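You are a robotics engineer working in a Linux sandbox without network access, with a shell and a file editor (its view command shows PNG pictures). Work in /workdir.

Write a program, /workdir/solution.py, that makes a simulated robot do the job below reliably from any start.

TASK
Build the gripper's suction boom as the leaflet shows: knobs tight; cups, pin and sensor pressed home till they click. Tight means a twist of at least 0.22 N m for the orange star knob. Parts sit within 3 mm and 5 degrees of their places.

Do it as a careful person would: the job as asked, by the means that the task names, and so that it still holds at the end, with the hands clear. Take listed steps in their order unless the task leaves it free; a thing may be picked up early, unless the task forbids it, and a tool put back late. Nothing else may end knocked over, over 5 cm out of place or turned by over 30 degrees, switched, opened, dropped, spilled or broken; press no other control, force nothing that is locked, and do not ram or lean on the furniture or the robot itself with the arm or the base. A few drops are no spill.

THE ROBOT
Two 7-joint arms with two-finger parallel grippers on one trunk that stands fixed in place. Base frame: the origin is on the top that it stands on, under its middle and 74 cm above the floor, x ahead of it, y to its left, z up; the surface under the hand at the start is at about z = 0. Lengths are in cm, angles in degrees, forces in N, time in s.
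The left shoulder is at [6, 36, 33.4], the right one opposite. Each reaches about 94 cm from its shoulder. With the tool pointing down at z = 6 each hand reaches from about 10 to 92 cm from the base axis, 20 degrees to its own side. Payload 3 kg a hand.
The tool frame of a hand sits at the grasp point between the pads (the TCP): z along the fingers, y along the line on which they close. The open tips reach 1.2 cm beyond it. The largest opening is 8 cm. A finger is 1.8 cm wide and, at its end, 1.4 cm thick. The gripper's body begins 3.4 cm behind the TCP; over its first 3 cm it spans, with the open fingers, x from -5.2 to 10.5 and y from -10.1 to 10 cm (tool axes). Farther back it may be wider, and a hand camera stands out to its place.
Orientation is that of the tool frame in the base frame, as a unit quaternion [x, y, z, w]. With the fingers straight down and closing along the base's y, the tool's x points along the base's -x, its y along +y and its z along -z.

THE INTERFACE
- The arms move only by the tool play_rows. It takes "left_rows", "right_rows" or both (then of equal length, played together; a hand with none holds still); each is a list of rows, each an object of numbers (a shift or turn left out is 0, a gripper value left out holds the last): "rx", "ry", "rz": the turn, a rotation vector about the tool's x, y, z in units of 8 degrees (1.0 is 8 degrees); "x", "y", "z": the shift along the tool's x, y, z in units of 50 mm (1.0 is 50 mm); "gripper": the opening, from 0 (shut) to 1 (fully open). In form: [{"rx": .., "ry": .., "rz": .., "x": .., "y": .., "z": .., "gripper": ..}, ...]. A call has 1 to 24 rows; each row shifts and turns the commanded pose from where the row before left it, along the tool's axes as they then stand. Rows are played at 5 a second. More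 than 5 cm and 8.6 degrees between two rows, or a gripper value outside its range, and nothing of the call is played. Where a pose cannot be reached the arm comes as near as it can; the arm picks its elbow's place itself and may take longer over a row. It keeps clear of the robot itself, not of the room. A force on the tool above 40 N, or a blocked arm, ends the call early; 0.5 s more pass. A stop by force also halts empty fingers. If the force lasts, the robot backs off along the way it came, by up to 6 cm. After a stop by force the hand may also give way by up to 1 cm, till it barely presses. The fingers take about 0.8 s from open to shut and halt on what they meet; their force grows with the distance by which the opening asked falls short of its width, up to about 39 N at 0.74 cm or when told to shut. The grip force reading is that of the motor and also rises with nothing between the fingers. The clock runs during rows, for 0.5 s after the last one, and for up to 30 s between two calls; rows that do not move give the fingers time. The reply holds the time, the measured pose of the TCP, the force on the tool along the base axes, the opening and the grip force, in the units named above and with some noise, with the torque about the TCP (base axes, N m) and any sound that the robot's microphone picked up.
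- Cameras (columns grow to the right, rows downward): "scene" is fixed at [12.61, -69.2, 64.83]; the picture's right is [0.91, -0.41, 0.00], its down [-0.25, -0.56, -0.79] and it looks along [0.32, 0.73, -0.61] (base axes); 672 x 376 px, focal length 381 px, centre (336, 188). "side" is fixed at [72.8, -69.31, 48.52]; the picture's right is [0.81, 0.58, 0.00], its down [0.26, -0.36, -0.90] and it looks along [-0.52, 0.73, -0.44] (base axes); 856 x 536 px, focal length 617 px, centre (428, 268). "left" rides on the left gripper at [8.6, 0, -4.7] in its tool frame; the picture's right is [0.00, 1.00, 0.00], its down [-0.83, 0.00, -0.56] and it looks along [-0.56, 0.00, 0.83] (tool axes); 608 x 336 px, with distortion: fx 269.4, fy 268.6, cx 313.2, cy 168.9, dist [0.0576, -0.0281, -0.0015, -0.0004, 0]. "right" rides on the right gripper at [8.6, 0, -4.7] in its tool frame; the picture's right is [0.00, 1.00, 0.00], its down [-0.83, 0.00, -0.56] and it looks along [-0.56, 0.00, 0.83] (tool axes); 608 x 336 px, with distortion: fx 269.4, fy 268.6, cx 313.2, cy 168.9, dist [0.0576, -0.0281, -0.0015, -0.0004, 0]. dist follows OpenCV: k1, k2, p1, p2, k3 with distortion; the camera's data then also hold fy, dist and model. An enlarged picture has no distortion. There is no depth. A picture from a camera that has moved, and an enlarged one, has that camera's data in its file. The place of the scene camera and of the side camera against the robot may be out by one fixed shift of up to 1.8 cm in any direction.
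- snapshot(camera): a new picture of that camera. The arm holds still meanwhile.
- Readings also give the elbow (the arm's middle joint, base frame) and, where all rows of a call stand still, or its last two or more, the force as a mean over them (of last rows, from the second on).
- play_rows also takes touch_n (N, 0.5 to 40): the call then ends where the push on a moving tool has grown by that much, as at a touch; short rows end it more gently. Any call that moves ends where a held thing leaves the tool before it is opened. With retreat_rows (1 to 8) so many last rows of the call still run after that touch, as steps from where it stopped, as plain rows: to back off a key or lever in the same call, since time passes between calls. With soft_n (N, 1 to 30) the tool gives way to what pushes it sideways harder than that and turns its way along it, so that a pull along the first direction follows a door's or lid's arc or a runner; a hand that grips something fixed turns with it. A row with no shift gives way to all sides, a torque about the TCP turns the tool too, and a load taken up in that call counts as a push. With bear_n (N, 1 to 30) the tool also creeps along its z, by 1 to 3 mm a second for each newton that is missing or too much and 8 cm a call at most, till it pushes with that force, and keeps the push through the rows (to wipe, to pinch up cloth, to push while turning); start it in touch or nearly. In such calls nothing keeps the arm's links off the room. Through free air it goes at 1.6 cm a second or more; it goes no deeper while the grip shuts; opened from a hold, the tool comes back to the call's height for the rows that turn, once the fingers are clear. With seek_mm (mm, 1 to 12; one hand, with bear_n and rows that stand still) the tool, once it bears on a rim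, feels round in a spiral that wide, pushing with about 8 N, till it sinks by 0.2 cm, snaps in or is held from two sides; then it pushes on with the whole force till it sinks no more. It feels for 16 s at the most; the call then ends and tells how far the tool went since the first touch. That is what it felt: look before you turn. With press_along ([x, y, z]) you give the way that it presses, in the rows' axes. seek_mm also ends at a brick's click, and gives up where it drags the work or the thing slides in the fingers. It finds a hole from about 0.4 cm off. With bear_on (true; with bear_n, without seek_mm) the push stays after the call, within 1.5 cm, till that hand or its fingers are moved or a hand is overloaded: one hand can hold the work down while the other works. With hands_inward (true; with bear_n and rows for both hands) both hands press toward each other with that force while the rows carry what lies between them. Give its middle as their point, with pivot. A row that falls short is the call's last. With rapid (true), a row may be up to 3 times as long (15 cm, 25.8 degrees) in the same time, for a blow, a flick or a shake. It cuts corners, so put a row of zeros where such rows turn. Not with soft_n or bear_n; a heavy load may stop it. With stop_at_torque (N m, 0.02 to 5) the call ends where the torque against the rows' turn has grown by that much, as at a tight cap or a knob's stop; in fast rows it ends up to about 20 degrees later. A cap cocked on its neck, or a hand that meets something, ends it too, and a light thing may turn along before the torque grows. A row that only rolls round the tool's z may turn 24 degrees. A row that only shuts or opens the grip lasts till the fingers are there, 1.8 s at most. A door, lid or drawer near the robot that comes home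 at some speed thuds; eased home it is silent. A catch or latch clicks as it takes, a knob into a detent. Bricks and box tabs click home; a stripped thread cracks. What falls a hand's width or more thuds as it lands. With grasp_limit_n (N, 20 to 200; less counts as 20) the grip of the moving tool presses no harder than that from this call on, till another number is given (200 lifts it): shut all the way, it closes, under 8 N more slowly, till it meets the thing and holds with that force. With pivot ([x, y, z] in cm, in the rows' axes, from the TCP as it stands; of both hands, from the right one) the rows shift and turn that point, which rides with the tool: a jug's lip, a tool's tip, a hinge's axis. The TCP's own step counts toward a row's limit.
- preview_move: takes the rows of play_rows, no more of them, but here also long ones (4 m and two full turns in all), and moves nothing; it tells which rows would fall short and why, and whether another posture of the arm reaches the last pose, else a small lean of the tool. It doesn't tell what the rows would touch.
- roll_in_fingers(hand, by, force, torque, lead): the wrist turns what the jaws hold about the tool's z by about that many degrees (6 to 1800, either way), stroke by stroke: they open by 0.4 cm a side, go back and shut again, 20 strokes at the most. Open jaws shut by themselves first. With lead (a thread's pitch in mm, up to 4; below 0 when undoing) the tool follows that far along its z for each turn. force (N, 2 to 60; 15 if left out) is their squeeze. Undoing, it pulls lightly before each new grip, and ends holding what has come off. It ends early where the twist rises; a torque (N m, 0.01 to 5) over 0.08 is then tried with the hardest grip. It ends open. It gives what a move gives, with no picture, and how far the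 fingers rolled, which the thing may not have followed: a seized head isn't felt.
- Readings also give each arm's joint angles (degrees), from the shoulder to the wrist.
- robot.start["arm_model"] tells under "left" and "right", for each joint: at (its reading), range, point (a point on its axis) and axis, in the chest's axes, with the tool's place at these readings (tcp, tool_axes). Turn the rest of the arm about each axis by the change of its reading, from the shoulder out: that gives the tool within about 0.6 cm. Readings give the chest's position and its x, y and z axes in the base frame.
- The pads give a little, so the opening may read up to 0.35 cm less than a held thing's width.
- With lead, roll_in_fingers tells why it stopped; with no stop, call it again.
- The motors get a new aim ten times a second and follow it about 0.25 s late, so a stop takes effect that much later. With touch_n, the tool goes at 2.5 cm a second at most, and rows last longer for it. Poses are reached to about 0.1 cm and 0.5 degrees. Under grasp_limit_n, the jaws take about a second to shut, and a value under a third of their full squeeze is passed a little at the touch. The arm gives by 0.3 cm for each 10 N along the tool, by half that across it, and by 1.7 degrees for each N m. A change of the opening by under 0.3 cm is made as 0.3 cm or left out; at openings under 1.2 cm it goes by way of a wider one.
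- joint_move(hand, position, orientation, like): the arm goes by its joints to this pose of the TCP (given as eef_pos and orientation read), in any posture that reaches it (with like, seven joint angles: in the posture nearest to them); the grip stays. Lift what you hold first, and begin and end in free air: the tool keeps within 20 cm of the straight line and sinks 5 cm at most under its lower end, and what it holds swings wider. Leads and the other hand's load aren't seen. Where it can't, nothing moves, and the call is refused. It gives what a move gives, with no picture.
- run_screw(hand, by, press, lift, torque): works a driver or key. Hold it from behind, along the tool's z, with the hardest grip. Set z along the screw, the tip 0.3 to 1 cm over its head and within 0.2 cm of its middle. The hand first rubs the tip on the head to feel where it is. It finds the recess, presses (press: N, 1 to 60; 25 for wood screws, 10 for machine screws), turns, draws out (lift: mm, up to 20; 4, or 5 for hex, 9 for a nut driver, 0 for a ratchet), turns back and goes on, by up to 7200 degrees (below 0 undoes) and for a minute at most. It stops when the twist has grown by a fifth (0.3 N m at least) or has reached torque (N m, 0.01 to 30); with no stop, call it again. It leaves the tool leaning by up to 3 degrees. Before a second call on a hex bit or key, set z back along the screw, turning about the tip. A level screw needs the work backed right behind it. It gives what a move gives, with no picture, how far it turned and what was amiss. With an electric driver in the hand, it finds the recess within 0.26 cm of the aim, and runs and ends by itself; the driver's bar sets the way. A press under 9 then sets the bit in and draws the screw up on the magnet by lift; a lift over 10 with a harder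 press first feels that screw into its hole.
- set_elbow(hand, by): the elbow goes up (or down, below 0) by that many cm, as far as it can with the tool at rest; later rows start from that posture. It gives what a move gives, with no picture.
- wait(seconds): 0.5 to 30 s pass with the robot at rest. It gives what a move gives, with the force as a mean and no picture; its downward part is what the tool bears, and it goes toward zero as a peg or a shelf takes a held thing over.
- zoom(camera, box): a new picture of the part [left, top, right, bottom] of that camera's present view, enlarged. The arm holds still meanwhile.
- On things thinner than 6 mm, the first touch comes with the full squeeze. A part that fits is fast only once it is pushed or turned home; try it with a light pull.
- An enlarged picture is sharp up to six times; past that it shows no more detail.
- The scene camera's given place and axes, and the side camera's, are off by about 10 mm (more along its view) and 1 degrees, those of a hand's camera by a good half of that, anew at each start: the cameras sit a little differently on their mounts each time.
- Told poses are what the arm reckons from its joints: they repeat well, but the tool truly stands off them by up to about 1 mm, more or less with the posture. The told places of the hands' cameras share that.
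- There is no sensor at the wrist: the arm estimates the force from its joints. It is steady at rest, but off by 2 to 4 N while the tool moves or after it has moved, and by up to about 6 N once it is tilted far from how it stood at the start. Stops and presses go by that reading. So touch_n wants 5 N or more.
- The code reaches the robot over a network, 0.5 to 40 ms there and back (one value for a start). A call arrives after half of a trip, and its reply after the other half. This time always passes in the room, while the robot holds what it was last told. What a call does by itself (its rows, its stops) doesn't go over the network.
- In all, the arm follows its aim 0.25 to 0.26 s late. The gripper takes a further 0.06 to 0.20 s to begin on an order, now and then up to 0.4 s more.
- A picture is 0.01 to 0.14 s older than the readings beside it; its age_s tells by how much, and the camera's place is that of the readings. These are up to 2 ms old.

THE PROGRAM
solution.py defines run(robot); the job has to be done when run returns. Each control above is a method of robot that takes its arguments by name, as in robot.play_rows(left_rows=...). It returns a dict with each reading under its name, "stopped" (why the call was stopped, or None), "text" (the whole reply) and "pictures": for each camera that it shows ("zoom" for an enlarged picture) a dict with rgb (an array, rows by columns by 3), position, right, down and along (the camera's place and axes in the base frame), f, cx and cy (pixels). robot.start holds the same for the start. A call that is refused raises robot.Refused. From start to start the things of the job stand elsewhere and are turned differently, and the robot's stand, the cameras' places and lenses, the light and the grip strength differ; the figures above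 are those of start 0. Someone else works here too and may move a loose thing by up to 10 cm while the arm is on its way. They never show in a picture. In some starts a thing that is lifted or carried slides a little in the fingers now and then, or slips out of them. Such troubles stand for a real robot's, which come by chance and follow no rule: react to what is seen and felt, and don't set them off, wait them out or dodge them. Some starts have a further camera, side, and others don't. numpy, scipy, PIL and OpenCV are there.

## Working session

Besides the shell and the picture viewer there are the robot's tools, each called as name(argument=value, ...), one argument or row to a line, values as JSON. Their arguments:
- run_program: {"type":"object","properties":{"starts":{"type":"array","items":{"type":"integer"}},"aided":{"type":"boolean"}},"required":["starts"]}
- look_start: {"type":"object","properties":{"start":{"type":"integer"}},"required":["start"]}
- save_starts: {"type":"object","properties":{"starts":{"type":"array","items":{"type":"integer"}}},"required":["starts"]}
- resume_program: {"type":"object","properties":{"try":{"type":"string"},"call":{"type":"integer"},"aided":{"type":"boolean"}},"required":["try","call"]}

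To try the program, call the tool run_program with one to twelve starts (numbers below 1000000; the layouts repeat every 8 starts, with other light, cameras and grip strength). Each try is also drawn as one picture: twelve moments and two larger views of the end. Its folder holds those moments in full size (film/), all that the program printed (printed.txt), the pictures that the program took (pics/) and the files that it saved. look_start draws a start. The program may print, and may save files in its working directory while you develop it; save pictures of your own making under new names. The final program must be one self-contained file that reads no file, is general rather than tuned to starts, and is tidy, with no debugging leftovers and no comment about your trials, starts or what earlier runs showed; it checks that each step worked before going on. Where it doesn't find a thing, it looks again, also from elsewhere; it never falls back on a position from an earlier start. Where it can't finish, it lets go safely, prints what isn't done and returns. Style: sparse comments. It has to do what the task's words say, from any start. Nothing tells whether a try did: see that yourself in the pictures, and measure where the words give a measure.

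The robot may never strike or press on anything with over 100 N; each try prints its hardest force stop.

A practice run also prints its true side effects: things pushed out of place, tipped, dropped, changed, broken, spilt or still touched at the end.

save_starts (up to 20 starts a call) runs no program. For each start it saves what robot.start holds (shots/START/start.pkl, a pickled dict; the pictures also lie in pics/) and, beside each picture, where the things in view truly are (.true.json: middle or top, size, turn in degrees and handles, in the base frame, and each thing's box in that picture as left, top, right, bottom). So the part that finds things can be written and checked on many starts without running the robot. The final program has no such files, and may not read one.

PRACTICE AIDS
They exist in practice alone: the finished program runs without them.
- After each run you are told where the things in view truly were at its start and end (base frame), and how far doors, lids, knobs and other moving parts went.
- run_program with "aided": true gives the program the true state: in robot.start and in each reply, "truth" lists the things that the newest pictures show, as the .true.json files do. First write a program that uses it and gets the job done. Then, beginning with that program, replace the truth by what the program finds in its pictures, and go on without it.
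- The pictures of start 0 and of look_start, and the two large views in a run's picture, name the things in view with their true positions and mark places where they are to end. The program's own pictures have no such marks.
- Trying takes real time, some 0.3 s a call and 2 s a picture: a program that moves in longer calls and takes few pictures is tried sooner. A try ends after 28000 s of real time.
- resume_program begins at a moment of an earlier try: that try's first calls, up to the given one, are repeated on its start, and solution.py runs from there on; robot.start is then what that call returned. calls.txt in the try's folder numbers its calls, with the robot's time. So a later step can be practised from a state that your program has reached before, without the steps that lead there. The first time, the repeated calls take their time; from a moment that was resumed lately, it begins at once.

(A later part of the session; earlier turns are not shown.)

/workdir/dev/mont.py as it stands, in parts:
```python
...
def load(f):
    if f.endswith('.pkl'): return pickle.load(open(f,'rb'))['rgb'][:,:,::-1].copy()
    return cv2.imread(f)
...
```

View /workdir/tmp/b.png

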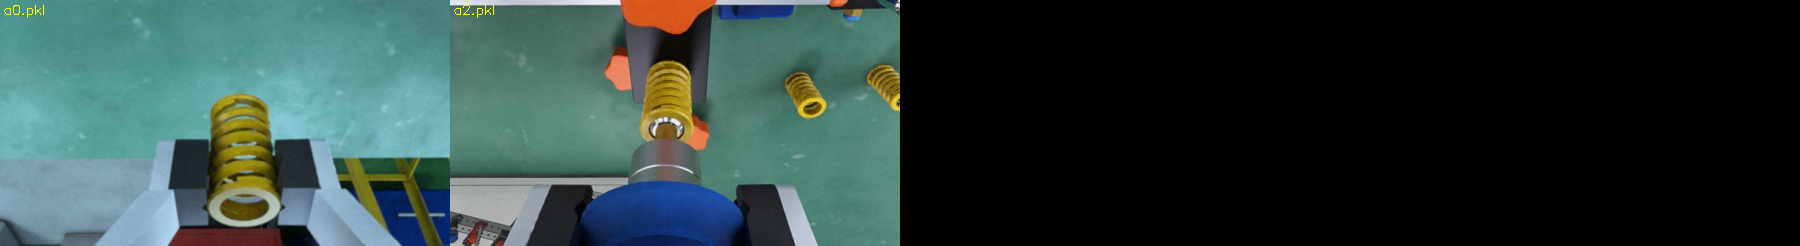

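```bash
cd /workdir; ls; ls dev runs shots tmp | head -120; cat dev/base.py
```

```text
dev
pics
runs
shots
solution.py
start0
tmp
dev:
base.py
cal0.py
cal1.py
mont.py
rect.py

runs:
002_start0
003_start0
004_start0
004_start1
004_start2
004_start3
004_start4
004_start5
004_start6
004_start7
005_start0
006_start0
007_start0
008_start0
009_start0
010_start0
011_start0
012_start0

shots:
0
1
10
11
12
13
14
15
2
3
4
5
6
7
8
9

tmp:
D0.npy
H.pkl
a.png
b.png
c.png
scene.png
side0.png
side1.png
import math, pickle, time
import numpy as np
import cv2
from scipy.spatial.transform import Rotation as Rot

DOWN = np.diag([-1.0, 1.0, -1.0])
CAM_AT = np.array([8.6, 0, -4.7])
CAM_AX = np.array([[0, 1., 0], [-0.8266, 0, -0.5627], [-0.5627, 0, 0.8266]]).T
LOG = open('log.txt', 'w')
def log(*a):
    print(*a, file=LOG, flush=True)

def down(yaw=0.0, pitch=0.0, roll=0.0):
    return Rot.from_euler('ZYX', [yaw, -pitch, roll], degrees=True).as_matrix() @ DOWN

def angle(A, B):
    return np.degrees(Rot.from_matrix(A.T @ B).magnitude())

class Bot:
    def __init__(s, robot):
        s.r = robot
        s.last = robot.start
        s.cmd = {h: s.pose(h) for h in ('left', 'right')}
    def pose(s, h):
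        return np.array(s.last[h + '_eef_pos'], float), Rot.from_quat(s.last[h + '_orientation']).as_matrix()
    def call(s, name, **k):
        r = getattr(s.r, name)(**k)
        if 'left_eef_pos' in r:
            s.last = r
        return r
    def rows(s, p0, R0, p1, R1, step=4.0, ang=8.0):
        rv = Rot.from_matrix(R0.T @ R1).as_rotvec()
        n = max(1, math.ceil(np.linalg.norm(p1 - p0) / step), math.ceil(np.degrees(np.linalg.norm(rv)) / ang))
        out = []
        R = R0
        dR = Rot.from_rotvec(rv / n).as_matrix()
        for i in range(n):
            d = R.T @ (p1 - p0) / n / 5
            w = np.degrees(rv) / n / 8
            out.append(dict(x=d[0], y=d[1], z=d[2], rx=w[0], ry=w[1], rz=w[2]))
            R = R @ dR
        return [{k: float(v) for k, v in r.items()} for r in out]
    def report(s, h, tag, r):
        p2, R2 = s.pose(h)
        extra = {k: v for k, v in r.items() if not k.startswith(('left_', 'right_', 'chest', 'left joints', 'right joints', 'stopped', 'stops so')) and k not in ('text', 'truth', 'pictures', 'clock', 'stopped')}
        log(r['clock'], h, tag, '->', p2, 'aerr %.2f' % angle(s.cmd[h][1], R2), (r['stopped'] or '').replace('the force on the tool changed by as much as was asked', 'TOUCH').split('; the comm')[0].replace(' hand)', ')')[:250], 'F', r[h + '_wrist_force'], 'T', r[h + '_torque'], 'op', r[h + '_opening'], r[h + '_grip_force'], extra)
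    def move(s, h, p=None, R=None, grip=None, step=4.0, ang=8.0, still=1, **k):
        p0, R0 = s.cmd[h]
        p = p0 if p is None else np.array(p, float)
        R = R0 if R is None else R
        rows = s.rows(p0, R0, p, R, step, ang) + [dict(x=0.0)] * still
        if grip is not None:
            rows[0]['gripper'] = grip / 8
        for i in range(0, len(rows), 24):
            r = s.call('play_rows', **{h + '_rows': rows[i:i + 24]}, **k)
            if r['stopped']:
                break
        s.cmd[h] = (p, R)
        s.report(h, 'move %s %s' % (np.round(p, 2), k), r)
        p2, R2 = s.pose(h)
        if r['stopped'] or np.linalg.norm(p2 - p) > 0.5 or angle(R, R2) > 2:
            s.cmd[h] = (p2, R2)
        return r
    def save(s, pic, name):
        pickle.dump(pic, open(name + '.pkl', 'wb'))
    def snap(s, cam, name):
        r = s.call('snapshot', camera=cam)
        pic = r['pictures'][cam]
        s.save(pic, name)
        return pic
    def zoom(s, cam, box, name):
        r = s.call('zoom', camera=cam, box=[int(b) for b in box])
        pic = r['pictures']['zoom']
        pic['last'] = {k: v for k, v in s.last.items() if k not in ('pictures', 'text')}
        pic['hand'] = cam
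        s.save(pic, name)
        return pic
    def view(s, h, P, dist, yaw, pitch, roll=0):
        R = down(yaw, pitch, roll)
        return s.move(h, np.array(P, float) - R @ (CAM_AX[:, 2] * dist + CAM_AT), R, still=2)

def project(pic, P):
    d = np.atleast_2d(P) - pic['position']
    z = d @ pic['along']
    return np.c_[pic['cx'] + pic['f'] * (d @ pic['right']) / z, pic['cy'] + pic.get('fy', pic['f']) * (d @ pic['down']) / z]

def zoom_at(b, cam, P, half, name):
    pic = dict(b.r.start['pictures'][cam])
    if cam in ('left', 'right'):
        p, R = b.pose(cam)
        pic['position'] = p + R @ CAM_AT
        pic['right'], pic['down'], pic['along'] = (R @ CAM_AX).T
    H, W = pic['rgb'].shape[:2]
    u, v = project(pic, np.array(P, float))[0]
    w = half * pic['f'] / ((np.array(P) - pic['position']) @ pic['along'])
    h = w * H / W
    return b.zoom(cam, [max(0, u - w), max(0, v - h), min(W, u + w), min(H, v + h)], name)

def fine(b, h, p, R):
    b.move(h, p, R, step=2.5)

def grip(b, h, w, **k):
    r = b.call('play_rows', **{h + '_rows': [dict(gripper=w / 8), dict(x=0.0), dict(x=0.0)]}, **k)
    b.report(h, 'grip %s' % w, r)
    return r

def raw(b, h, name, **k):
    r = b.call(name, **k)
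    b.report(h, '%s %s' % (name, {a: v for a, v in k.items() if 'rows' not in a}), r)
    b.cmd[h] = b.pose(h)
    return r

def truth(b, name, near):
    T = b.call('snapshot', camera='side')['truth']
    T = T['things'] if isinstance(T, dict) else T
    T = [t for t in T if name in t['name']]
    t = min(T, key=lambda t: np.linalg.norm(np.array(t['centre'][:2]) - near[:2]))
    log('TRUTH', *[v for k, v in t.items() if k not in ('box', 'size')])
    return t
```

```bash
cd /workdir; cat dev/cal0.py dev/cal1.py dev/rect.py dev/mont.py; ls shots/0 shots/0/pics; cat shots/0/pics/000_left.true.json | head -c 3000
```

```text
import pickle,glob,numpy as np,cv2,sys
from scipy.spatial.transform import Rotation as Rot
from scipy.optimize import least_squares
np.set_printoptions(precision=3,suppress=True,linewidth=160)
def cam(p,d=np.zeros(6)):
    A=np.c_[p['right'],p['down'],p['along']]; U,_,V=np.linalg.svd(A); A=U@V
    return p['position']+A@d[:3], A@Rot.from_rotvec(np.radians(d[3:])).as_matrix()
def proj(p,P,d):
    c,A=cam(p,d); q=(np.atleast_2d(P)-c)@A
    return q[:,:2]/q[:,2:]*p['f']+[p['cx'],p['cy']]
def back(p,uv,z,d=np.zeros(6),ax=2):
    c,A=cam(p,d); uv=np.atleast_2d(uv); r=np.c_[(uv-[p['cx'],p['cy']])/p['f'],np.ones(len(uv))]@A.T
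    return c+r*((z-c[ax])/r[:,ax])[:,None]
def holes(p):
    g=cv2.GaussianBlur(p['rgb'].astype(np.float32).mean(2),(0,0),0.7)
    bg=cv2.morphologyEx(g,cv2.MORPH_CLOSE,cv2.getStructuringElement(2,(29,29)))
    q=g/(bg+1)
    n,l,st,ce=cv2.connectedComponentsWithStats((q<0.55).astype(np.uint8))
    out=[]
    for i in range(1,n):
        x,y,w,h,a=st[i]
        if a<30 or x<2 or y<2 or x+w>g.shape[1]-2 or y+h>g.shape[0]-2 or a<0.68*w*h or max(w,h)>2*min(w,h): continue
        if q[l==i].min()>0.35: continue
        P=back(p,ce[i],7)[0]
        if abs(P[0]-30)<1.5: out.append((ce[i],P,a))
    return out
if __name__=='__main__':
    pics=[pickle.load(open(f,'rb')) for f in sorted(glob.glob('runs/005_start0/cal*.pkl'))]
    H=[holes(p) for p in pics]
    for h in H[:1]+H[10:11]: print(np.array([x[1] for x in h]))
    pickle.dump(H,open('tmp/H.pkl','wb'))
    for h in H: print(np.sort([x[1][1] for x in h]).round(1), np.mean([x[1][0] for x in h]).round(2))
import sys; sys.path.insert(0,'dev')
from cal0 import *
pics=[pickle.load(open(f,'rb')) for f in sorted(glob.glob('runs/005_start0/cal*.pkl'))]
H=pickle.load(open('tmp/H.pkl','rb'))
obs=[]
for i,(p,h) in enumerate(zip(pics,H)):
    pit=2.63 if i<10 else 2.92
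    for uv,P,a in h:
        k=int(round((P[1]-3.2)/pit))
        if abs(k)<=8 and k%4!=2: obs.append((i,k,uv))
def res(x,sel=None):
    D=[x[:6],x[6:12]]; bx,by,bz,yaw,pit=x[12:17]
    r=[]
    for i,k,uv in obs:
        P=np.array([bx-np.sin(yaw)*k*pit,by+np.cos(yaw)*k*pit,bz])
        c,A=cam(pics[i],D[i>=10])
        e=(proj(pics[i],P,D[i>=10])[0]-uv)/pics[i]['f']*((P-c)@A[:,2])
        r.append(e)
    return np.array(r).ravel()
x0=np.r_[np.zeros(12),30,3,7,0,2.75]
s=least_squares(res,x0,loss='soft_l1',f_scale=0.05)
print(s.x[:6],s.x[6:12],s.x[12:]); r=res(s.x).reshape(-1,2); print('rms',r.std(0))
print('sd',np.sqrt(np.diag(np.linalg.inv(s.jac.T@s.jac)))*r.std()*np.sqrt(8))
I=np.array([o[0] for o in obs])
for i in range(20): print(i,r[I==i].mean(0),r[I==i].std(0))
np.save('tmp/D0.npy',s.x)
def res2(x):
    D=[x[:6],x[6:12]]; bx,by,bz,yaw,pit=x[12:17]
    r=[]
    for i,k,uv in obs:
        P=np.array([bx-np.sin(yaw)*k*pit,by+np.cos(yaw)*k*pit,bz])
        c,A=cam(pics[i],D[i>=10]); p=dict(pics[i]); p['f']*=1+x[17+(i>=10)]
        r.append((proj(p,P,D[i>=10])[0]-uv)/pics[i]['f']*((P-c)@A[:,2]))
    return np.array(r).ravel()
s=least_squares(res2,np.r_[s.x,0,0],loss='soft_l1',f_scale=0.05)
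print(s.x[:6],s.x[6:12],s.x[12:]); r=res2(s.x).reshape(-1,2); print('rms',r.std(0))
import sys; sys.path.insert(0,'dev')
from cal0 import *
from mont import mont
X=np.load('tmp/D0.npy'); DD={'left':X[:6],'right':X[6:12]}
def rect(f,O,U,V,ur,vr,W=900,step=1,d=None):
    p=pickle.load(open(f,'rb')); d=DD[p['hand']] if d is None else d
    s=W/(ur[1]-ur[0]); Hh=int((vr[1]-vr[0])*s)
    u=ur[0]+(np.arange(W)+.5)/s; v=vr[1]-(np.arange(Hh)+.5)/s
    uu,vv=np.meshgrid(u,v)
    P=np.array(O,float)+uu.reshape(-1,1)*np.array(U,float)+vv.reshape(-1,1)*np.array(V,float)
    m=proj(p,P,d).reshape(Hh,W,2).astype(np.float32)
    im=cv2.remap(p['rgb'][:,:,::-1].copy(),m[...,0],m[...,1],cv2.INTER_CUBIC)
    im=(255*(im/255.)**0.7).astype(np.uint8); ov=im.copy()
    for a in np.arange(np.ceil(ur[0]/step)*step,ur[1],step):
        x=int((a-ur[0])*s); cv2.line(ov,(x,0),(x,Hh),(255,0,255),1); cv2.putText(im,'%g'%a,(x+2,Hh-4),0,.4,(0,255,255),1);cv2.putText(ov,'%g'%a,(x+2,Hh-4),0,.4,(0,255,255),1)
    for a in np.arange(np.ceil(vr[0]/step)*step,vr[1],step):
        y=int((vr[1]-a)*s); cv2.line(ov,(0,y),(W,y),(255,0,255),1); cv2.putText(im,'%g'%a,(2,y-2),0,.4,(0,255,255),1);cv2.putText(ov,'%g'%a,(2,y-2),0,.4,(0,255,255),1)
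    im=cv2.addWeighted(im,.6,ov,.4,0); cv2.putText(im,f.split('/')[-1],(40,14),0,.5,(255,255,255),1)
    return im
import sys,cv2,numpy as np,pickle
def load(f):
    if f.endswith('.pkl'): return pickle.load(open(f,'rb'))['rgb'][:,:,::-1].copy()
    return cv2.imread(f)
def mont(files,out,cols=3,w=608,flip=True,label=True):
    ims=[]
    for f in files:
        im=load(f) if isinstance(f,str) else f
        if flip: im=im[::-1,::-1]
        h=int(round(im.shape[0]*w/im.shape[1]))
        im=cv2.resize(im,(w,h),interpolation=cv2.INTER_CUBIC if w>im.shape[1] else cv2.INTER_AREA)
        if label and isinstance(f,str): cv2.putText(im,f.split('/')[-1],(3,14),0,0.45,(0,255,255),1)
        ims.append(im)
    rows=[]
    for i in range(0,len(ims),cols):
        r=ims[i:i+cols]; H=max(x.shape[0] for x in r)
        r=[np.pad(x,((0,H-x.shape[0]),(0,0),(0,0))) for x in r]
        while len(r)<cols: r.append(np.zeros_like(r[0]))
        rows.append(np.hstack(r))
    cv2.imwrite(out,np.vstack(rows))
if __name__=='__main__':
    out,cols,w,flip=sys.argv[1:5]
    mont(sys.argv[5:],out,int(cols),int(w),flip=='1')
shots/0:
pics
start.pkl

shots/0/pics:
000_left.json
000_left.png
000_left.true.json
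000_right.json
000_right.png
000_right.true.json
000_scene.json
000_scene.png
000_scene.true.json
000_side.json
000_side.png
000_side.true.json
{"time_s": 0.0, "things": [{"name": "black cup arm", "centre": [29.5, 30.5, 3.7], "size": [3.6, 10.2, 7.3], "yaw": -88.0, "tilt": 0, "foot_top_z": [0.0, 7.3]}, {"name": "yellow stem spring", "centre": [41.3, 29.7, 1.7], "size": [2.0, 2.0, 3.3], "yaw": -90.0, "tilt": 0, "foot_top_z": [0.0, 3.3], "box": [332, 22, 349, 42]}, {"name": "black cup arm", "centre": [29.9, 38.3, 3.7], "size": [3.6, 10.2, 7.3], "yaw": -87.0, "tilt": 0, "foot_top_z": [0.0, 7.3]}, {"name": "yellow stem spring", "centre": [40.6, 36.3, 1.7], "size": [2.0, 2.0, 3.3], "yaw": -73.0, "tilt": 0, "foot_top_z": [0.0, 3.3], "box": [379, 16, 400, 35]}, {"name": "black cup arm", "centre": [40.3, 50.4, 3.7], "size": [3.6, 10.2, 7.3], "yaw": -60.0, "tilt": 0, "foot_top_z": [0.0, 7.3], "box": [468, -6, 529, 60]}, {"name": "yellow stem spring", "centre": [44.6, 39.7, 1.7], "size": [2.0, 2.0, 3.3], "yaw": -78.0, "tilt": 0, "foot_top_z": [0.0, 3.3], "box": [398, 47, 420, 67]}, {"name": "red locator block", "centre": [26.0, -28.3, 1.5], "size": [3.6, 12.8, 3.0], "yaw": -91.0, "tilt": 0, "foot_top_z": [0.0, 3.0]}, {"name": "blue bellows cup", "centre": [43.0, -19.0, 2.9], "size": [5.0, 5.0, 4.1], "yaw": -90.0, "tilt": 0, "foot_top_z": [0.8, 4.9], "box": [-6, 37, 3, 60]}, {"name": "blue bellows cup", "centre": [43.0, -27.0, 2.9], "size": [5.0, 5.0, 4.1], "yaw": -90.0, "tilt": 0, "foot_top_z": [0.8, 4.9]}, {"name": "blue bellows cup", "centre": [43.0, -35.0, 2.9], "size": [5.0, 5.0, 4.1], "yaw": -90.0, "tilt": 0, "foot_top_z": [0.8, 4.9]}, {"name": "tall locating pin", "centre": [26.0, -37.0, 5.6], "size": [2.0, 2.0, 10.1], "yaw": -90.0, "tilt": 0, "foot_top_z": [0.5, 10.6]}, {"name":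 "orange-tipped sensor", "centre": [32.0, -37.0, 4.6], "size": [2.3, 2.3, 8.1], "yaw": -90.0, "tilt": 0, "foot_top_z": [0.5, 8.6]}, {"name": "orange star knob", "centre": [45.7, 20.9, 1.2], "size": [3.4, 3.1, 2.4], "yaw": -68.0, "tilt": 0, "foot_top_z": [0.0, 2.4], "box": [266, 52, 289, 79]}, {"name": "orange star knob", "centre": [38.1, -1.1, 1.2], "size": [3.4, 3.1, 2.4], "yaw": -70.0, "tilt": 0, "foot_top_z": [0.0, 2.4], "box": [83, -6, 117, 18]}, {"name": "orange star knob", "centre": [38.9, 16.4, 1.2], "size": [3.4, 3.1, 2.4], "yaw": -90.0, "tilt": 0, "foot_top_z": [0.0, 2.4], "box": [224, -4, 253, 25]}, {"name": "orange star knob", "centre": [47.0, 9.4, 1.2], "size": [3.4, 3.1, 2.4], "yaw": -112.0, "tilt": 0, "foot_top_z": [0.0, 2.4], "box": [187, 61, 214, 87]}]}
```

```bash
cd /workdir; python dev/mont.py tmp/a.png 2 760 0 start0/pics/000_scene.png start0/pics/000_side.png runs/004_start0/c.pkl runs/004_start0/a.pkl; ls runs/004_start0 runs/005_start0 runs/006_start0; python - <<'E'
import pickle
s=pickle.load(open('shots/0/start.pkl','rb'))
for k,v in s.items():
    if k not in('pictures','text'): print(k,v)
E
```

```text
runs/004_start0:
a.pkl
b.pkl
c.pkl
calls.txt
film
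film.png
g0.pkl
g1.pkl
g2.pkl
g3.pkl
pics
printed.txt
solution.py

runs/005_start0:
cal_left_00.pkl
cal_left_01.pkl
cal_left_02.pkl
cal_left_03.pkl
cal_left_04.pkl
cal_left_05.pkl
cal_left_06.pkl
cal_left_07.pkl
cal_left_08.pkl
cal_left_09.pkl
cal_right_10.pkl
cal_right_11.pkl
cal_right_12.pkl
cal_right_13.pkl
cal_right_14.pkl
cal_right_15.pkl
cal_right_16.pkl
cal_right_17.pkl
cal_right_18.pkl
cal_right_19.pkl
calls.txt
film
film.png
hand_left_0.pkl
hand_left_0b.pkl
hand_left_1.pkl
hand_left_1b.pkl
hand_left_2b.pkl
hand_right_0.pkl
hand_right_0b.pkl
hand_right_1.pkl
hand_right_1b.pkl
hand_right_2b.pkl
log.txt
own_left_0.pkl
own_right_0.pkl
pics
printed.txt
solution.py

runs/006_start0:
arm_side.pkl
arm_top.pkl
blk_side.pkl
blk_top.pkl
calls.txt
cup_side.pkl
cup_top.pkl
endL_side.pkl
endL_top.pkl
endR_side.pkl
endR_top.pkl
film
film.png
knob_side.pkl
knob_top.pkl
leaf_front.pkl
leaf_side.pkl
log.txt
pics
printed.txt
rack_side.pkl
rack_top.pkl
solution.py
spr_side.pkl
spr_top.pkl
stopped None
clock 0.0
left_eef_pos [45.28, 26.29, 37.46]
left_orientation [0.0, 1.0, 0.0, 0.0]
left_wrist_force [0.0, 0.0, 0.0]
left_torque [0.0, 0.0, 0.0]
left_opening 8.01
left_grip_force 0.0
left_joint angles [8.3, -27.1, 5.0, 139.5, 2.5, 67.5, 11.8]
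left_elbow [-1.09, 36.3, 65.29]
right_eef_pos [61.86, -22.97, 35.53]
right_orientation [0.0, 1.0, 0.0, 0.0]
right_wrist_force [0.0, 0.0, 0.0]
right_torque [0.0, 0.0, 0.0]
right_opening 8.01
right_grip_force 0.0
right_joint angles [8.1, 3.5, 5.1, 110.7, -0.3, 65.8, 13.4]
right_elbow [15.9, -33.8, 64.41]
chest position [-0.0, 0.01, 33.41]
chest axes [[1.0, 0.0, 0.0], [0.0, 1.0, 0.0], [0.0, 0.0, 1.0]]
arm_model {'left': {'at': [8.25, -27.06, 4.98, 139.54, 2.46, 67.45, 11.76], 'range': [[-164.0, 164.0], [-99.0, 99.0], [-164.0, 164.0], [6.0, 174.0], [-164.0, 164.0], [-33.0, 179.0], [-209.0, 119.0]], 'point': [[6.0, 36.0, 0.0], [6.0, 36.0, 0.0], [-8.23, 38.06, 28.14], [-1.09, 36.31, 31.88], [36.66, 28.09, 24.77], [36.66, 28.09, 24.77], [45.27, 26.3, 14.07]], 'axis': [[0.0, 0.0, -1.0], [0.1436, 0.9896, 0.0], [0.4502, -0.0653, -0.8905], [0.2195, 0.9748, 0.0395], [-0.9042, 0.1881, 0.3834], [0.2036, 0.9791, -0.0002], [0.0, 0.0002, 1.0]], 'slides': [False, False, False, False, False, False, False], 'tcp': [45.27, 26.3, 4.07], 'tool_axes': [[-1.0, -0.0003, 0.0], [-0.0003, 1.0, -0.0002], [0.0, -0.0002, -1.0]]}, 'right': {'at': [8.14, 3.5, 5.11, 110.73, -0.33, 65.8, 13.38], 'range': [[-164.0, 164.0], [-99.0, 99.0], [-164.0, 164.0], [6.0, 174.0], [-164.0, 164.0], [-33.0, 179.0], [-209.0, 119.0]], 'point': [[6.0, -36.0, 0.0], [6.0, -36.0, 0.0], [7.91, -35.73, 31.54], [15.92, -33.84, 31.04], [53.3, -25.01, 22.82], [53.3, -25.01, 22.82], [61.86, -22.97, 12.11]], 'axis': [[0.0, 0.0, 1.0], [-0.1415, 0.9899, 0.0], [0.0604, 0.0086, 0.9981], [-0.2289, 0.9734, 0.0054], [0.8873, 0.2109, -0.4102], [-0.2312, 0.9729, 0.0002], [-0.0003, 0.0001, -1.0]], 'slides': [False, False, False, False, False, False, False], 'tcp': [61.85, -22.97, 2.11], 'tool_axes': [[-1.0, 0.0003, 0.0003], [0.0003, 1.0, 0.0001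], [-0.0003, 0.0001, -1.0]]}}
```

View /workdir/tmp/a.png

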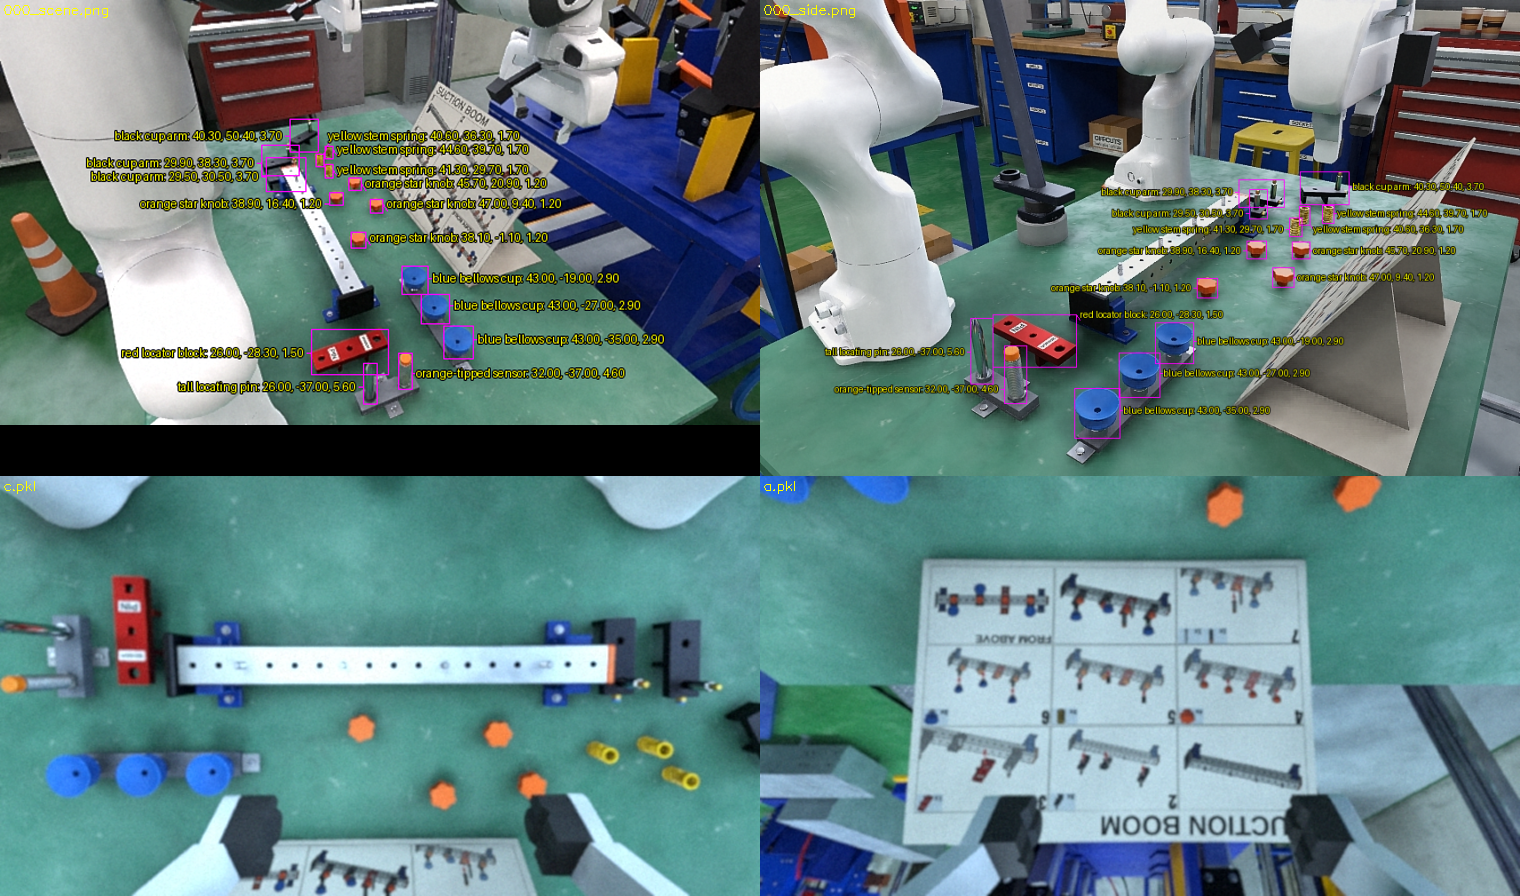

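```bash
cd /workdir; python dev/mont.py tmp/a.png 2 760 1 runs/004_start?/c.pkl; python - <<'E'
import json,glob
for s in range(8):
    T={}
    for f in glob.glob(f'shots/{s}/pics/*.true.json')+glob.glob(f'shots/{s+8}/pics/*.true.json'):
        for t in json.load(open(f))['things']:
            T[(t['name'].split()[-1],tuple(t['centre'][:2]))]=t['yaw']
    print(s,{n:[(*k[1],int((v+90+180)%360-180)) for k,v in T.items() if k[0]==n] for n in('arm','block','spring','knob','pin')})
E
```

```text
0 {'arm': [(29.5, 30.5, 2), (29.9, 38.3, 3), (40.3, 50.4, 30), (29.6, 30.5, 2)], 'block': [(26.0, -28.3, -1)], 'spring': [(41.3, 29.7, 0), (40.6, 36.3, 17), (44.6, 39.7, 12), (40.6, 36.2, 17)], 'knob': [(45.7, 20.9, 22), (38.1, -1.1, 20), (38.9, 16.4, 0), (47.0, 9.4, -22)], 'pin': [(26.0, -37.0, 0)]}
1 {'arm': [(26.8, 48.5, 11), (12.0, 51.4, -8), (20.0, 60.3, 29)], 'block': [(24.0, -10.5, -24)], 'spring': [(35.2, 40.4, 24), (35.3, 46.1, 19), (35.6, 60.7, -4)], 'knob': [(39.1, 33.3, -10), (29.1, 15.1, -37), (32.4, 31.9, 20), (32.4, 5.8, -31)], 'pin': [(21.0, -22.0, 0)]}
2 {'arm': [(29.2, 33.1, -6), (24.5, 40.8, -3), (34.3, 49.0, -13)], 'block': [(28.7, -28.5, 5)], 'spring': [(50.0, 24.2, -27), (48.3, 33.0, 27), (47.5, 42.1, 28), (48.2, 33.0, 27)], 'knob': [(36.7, 9.4, -33), (44.0, 12.4, -16), (38.8, 0.6, -20), (36.6, -7.3, -36), (38.8, 0.7, -20)], 'pin': [(26.0, -37.0, 0)]}
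3 {'arm': [(30.3, 40.5, -3), (25.5, 50.2, -4), (31.4, 58.1, 26), (30.4, 40.5, -3)], 'block': [(15.3, -15.1, -15)], 'spring': [(46.1, 37.7, 40), (34.1, 46.9, 27), (40.6, 54.6, -17)], 'knob': [(35.3, 24.3, 0), (42.4, 26.4, 38), (45.8, 20.2, 21), (46.4, 10.3, -18), (42.5, 26.4, 38)], 'pin': [(26.0, -27.0, 0)]}
4 {'arm': [(25.9, 38.2, -6), (29.2, 44.0, 0), (19.2, 49.9, -7)], 'block': [(26.1, -22.2, -21)], 'spring': [(42.8, 29.1, 16), (35.6, 35.2, 10), (40.9, 38.5, -37)], 'knob': [(38.1, 16.6, -20), (38.8, 5.2, 17), (41.2, 22.8, -28), (33.9, -1.9, -27)], 'pin': [(26.0, -32.0, 0)]}
5 {'arm': [(17.7, 21.8, 31), (30.6, 22.5, 0), (35.7, 40.3, -6)], 'block': [(28.1, -38.5, -6)], 'spring': [(39.2, 21.0, 20), (45.6, 18.6, 2), (32.1, 34.8, 31)], 'knob': [(41.5, 12.4, -23), (37.1, -4.5, -3), (43.2, 2.2, 34), (43.5, -9.4, -20)], 'pin': [(26.0, -47.0, 0)]}
6 {'arm': [(17.4, 19.3, -33), (30.5, 23.6, 22), (31.8, 34.4, 11)], 'block': [(32.3, -33.4, 2)], 'spring': [(43.0, 18.6, -2), (46.7, 27.1, -11), (51.8, 28.9, -25)], 'knob': [(34.1, -3.4, 6), (42.3, 6.7, 3), (39.9, -6.1, -2), (45.7, -5.9, -25)], 'pin': [(26.0, -47.0, 0)]}
7 {'arm': [(21.7, 30.0, -1), (25.1, 39.1, -3), (31.6, 46.8, 26)], 'block': [(28.5, -27.2, 22)], 'spring': [(38.8, 27.3, 3), (49.7, 36.0, -27), (47.1, 30.4, 14), (47.1, 30.5, 14)], 'knob': [(42.2, 22.7, 8), (33.6, 14.2, 19), (36.4, 7.8, -7), (36.8, -7.4, -26)], 'pin': [(26.0, -37.0, 0)]}
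```

View /workdir/tmp/a.png

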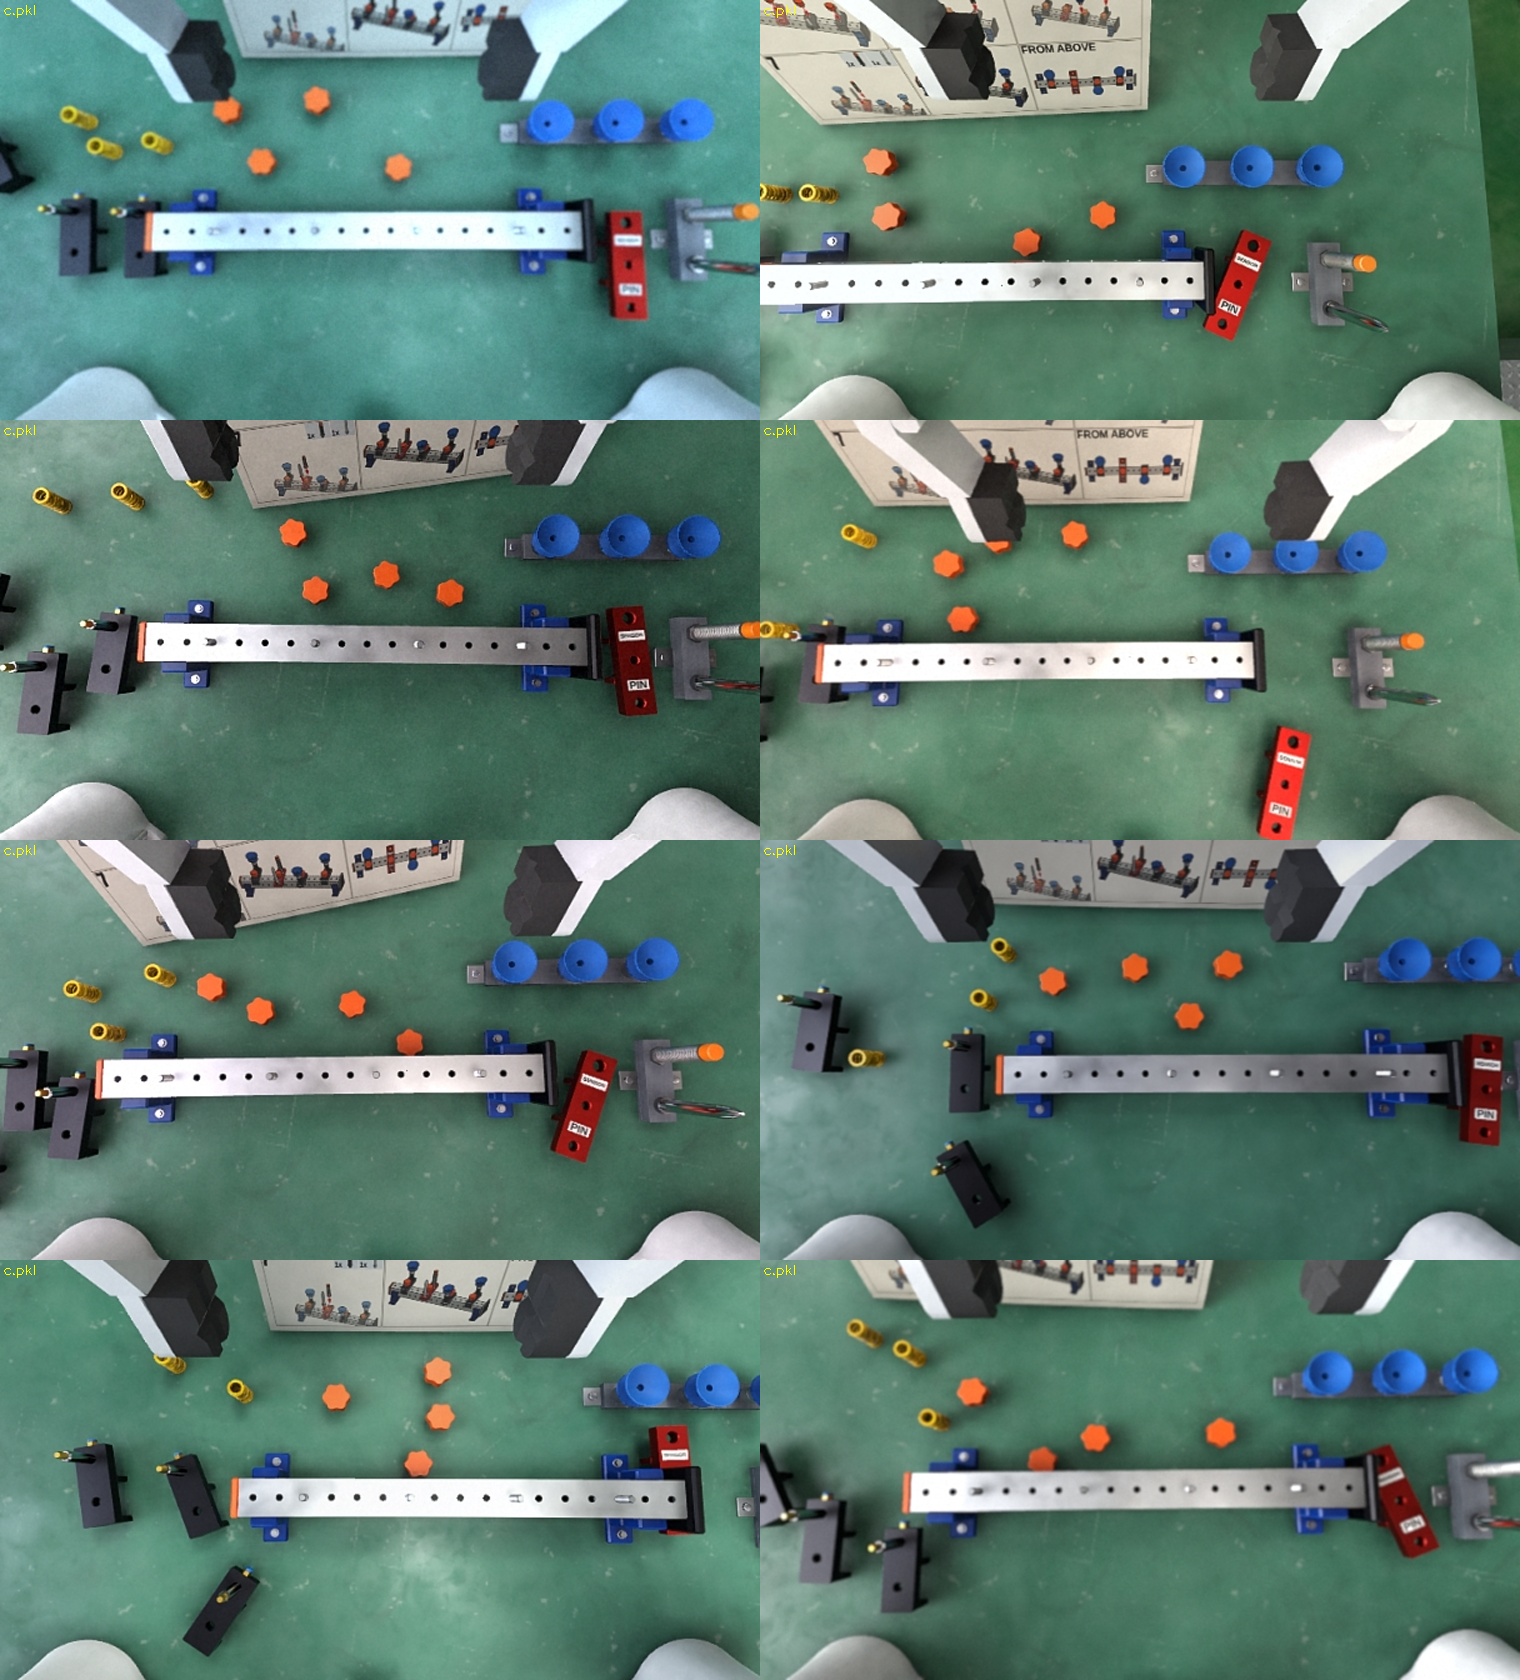

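```bash
cd /workdir; ls runs/00[7-9]_start0/*.pkl runs/01[0-2]_start0/*.pkl | tr '\n' ' '; python dev/mont.py tmp/a.png 4 400 1 runs/006_start0/*.pkl; python - <<'E'
import pickle
p=pickle.load(open('runs/006_start0/arm_top.pkl','rb'))
print({k:v for k,v in p.items() if k not in('rgb','last')})
s=pickle.load(open('shots/0/start.pkl','rb'))
print({k:v for k,v in s['pictures']['left'].items() if k not in('rgb',)})
E
cat runs/012_start0/printed.txt | head -30
```

```text
runs/007_start0/a0.pkl runs/007_start0/a1.pkl runs/007_start0/a2.pkl runs/007_start0/a3.pkl runs/007_start0/a4.pkl runs/007_start0/a5.pkl runs/007_start0/a6.pkl runs/007_start0/a7.pkl runs/007_start0/a8.pkl runs/007_start0/k0.pkl runs/008_start0/a7.pkl runs/008_start0/a8.pkl runs/008_start0/k0.pkl runs/008_start0/k1.pkl runs/008_start0/k2.pkl runs/008_start0/k3.pkl runs/011_start0/a0.pkl runs/011_start0/a1.pkl runs/011_start0/a2.pkl runs/011_start0/a3.pkl runs/011_start0/a4.pkl runs/012_start0/a0.pkl runs/012_start0/a2.pkl {'position': array([40.21, 50.34, 26.94]), 'right': array([-0.498 ,  0.8671,  0.0023]), 'down': array([0.8671, 0.498 , 0.0042]), 'along': array([ 0.0025,  0.0041, -1.    ]), 'f': 904.2, 'cx': 309.5, 'cy': 167.5, 'age_s': 0.033, 'hand': 'left'}
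{'position': array([36.65, 26.26, 42.12]), 'right': array([0.e+00, 1.e+00, 2.e-04]), 'down': array([ 8.266e-01, -1.000e-04,  5.627e-01]), 'along': array([ 5.627e-01,  1.000e-04, -8.266e-01]), 'f': 269.4, 'cx': 313.2, 'cy': 168.9, 'fy': 268.6, 'dist': array([ 0.0576, -0.0281, -0.0015, -0.0004,  0.    ]), 'model': 'radial', 'age_s': 0.026}
Traceback (most recent call last):
  File "solution.py", line 152, in run
    zoom_at(b, 'side', [35, 19.5, 13], 10, 'a3')
    ~~~~~~~^^^^^^^^^^^^^^^^^^^^^^^^^^^^^^^^^^^^^
  File "solution.py", line 88, in zoom_at
    pic = dict(b.r.start['pictures'][cam])
               ~~~~~~~~~~~~~~~~~~~~~^^^^^
KeyError: 'side'
```

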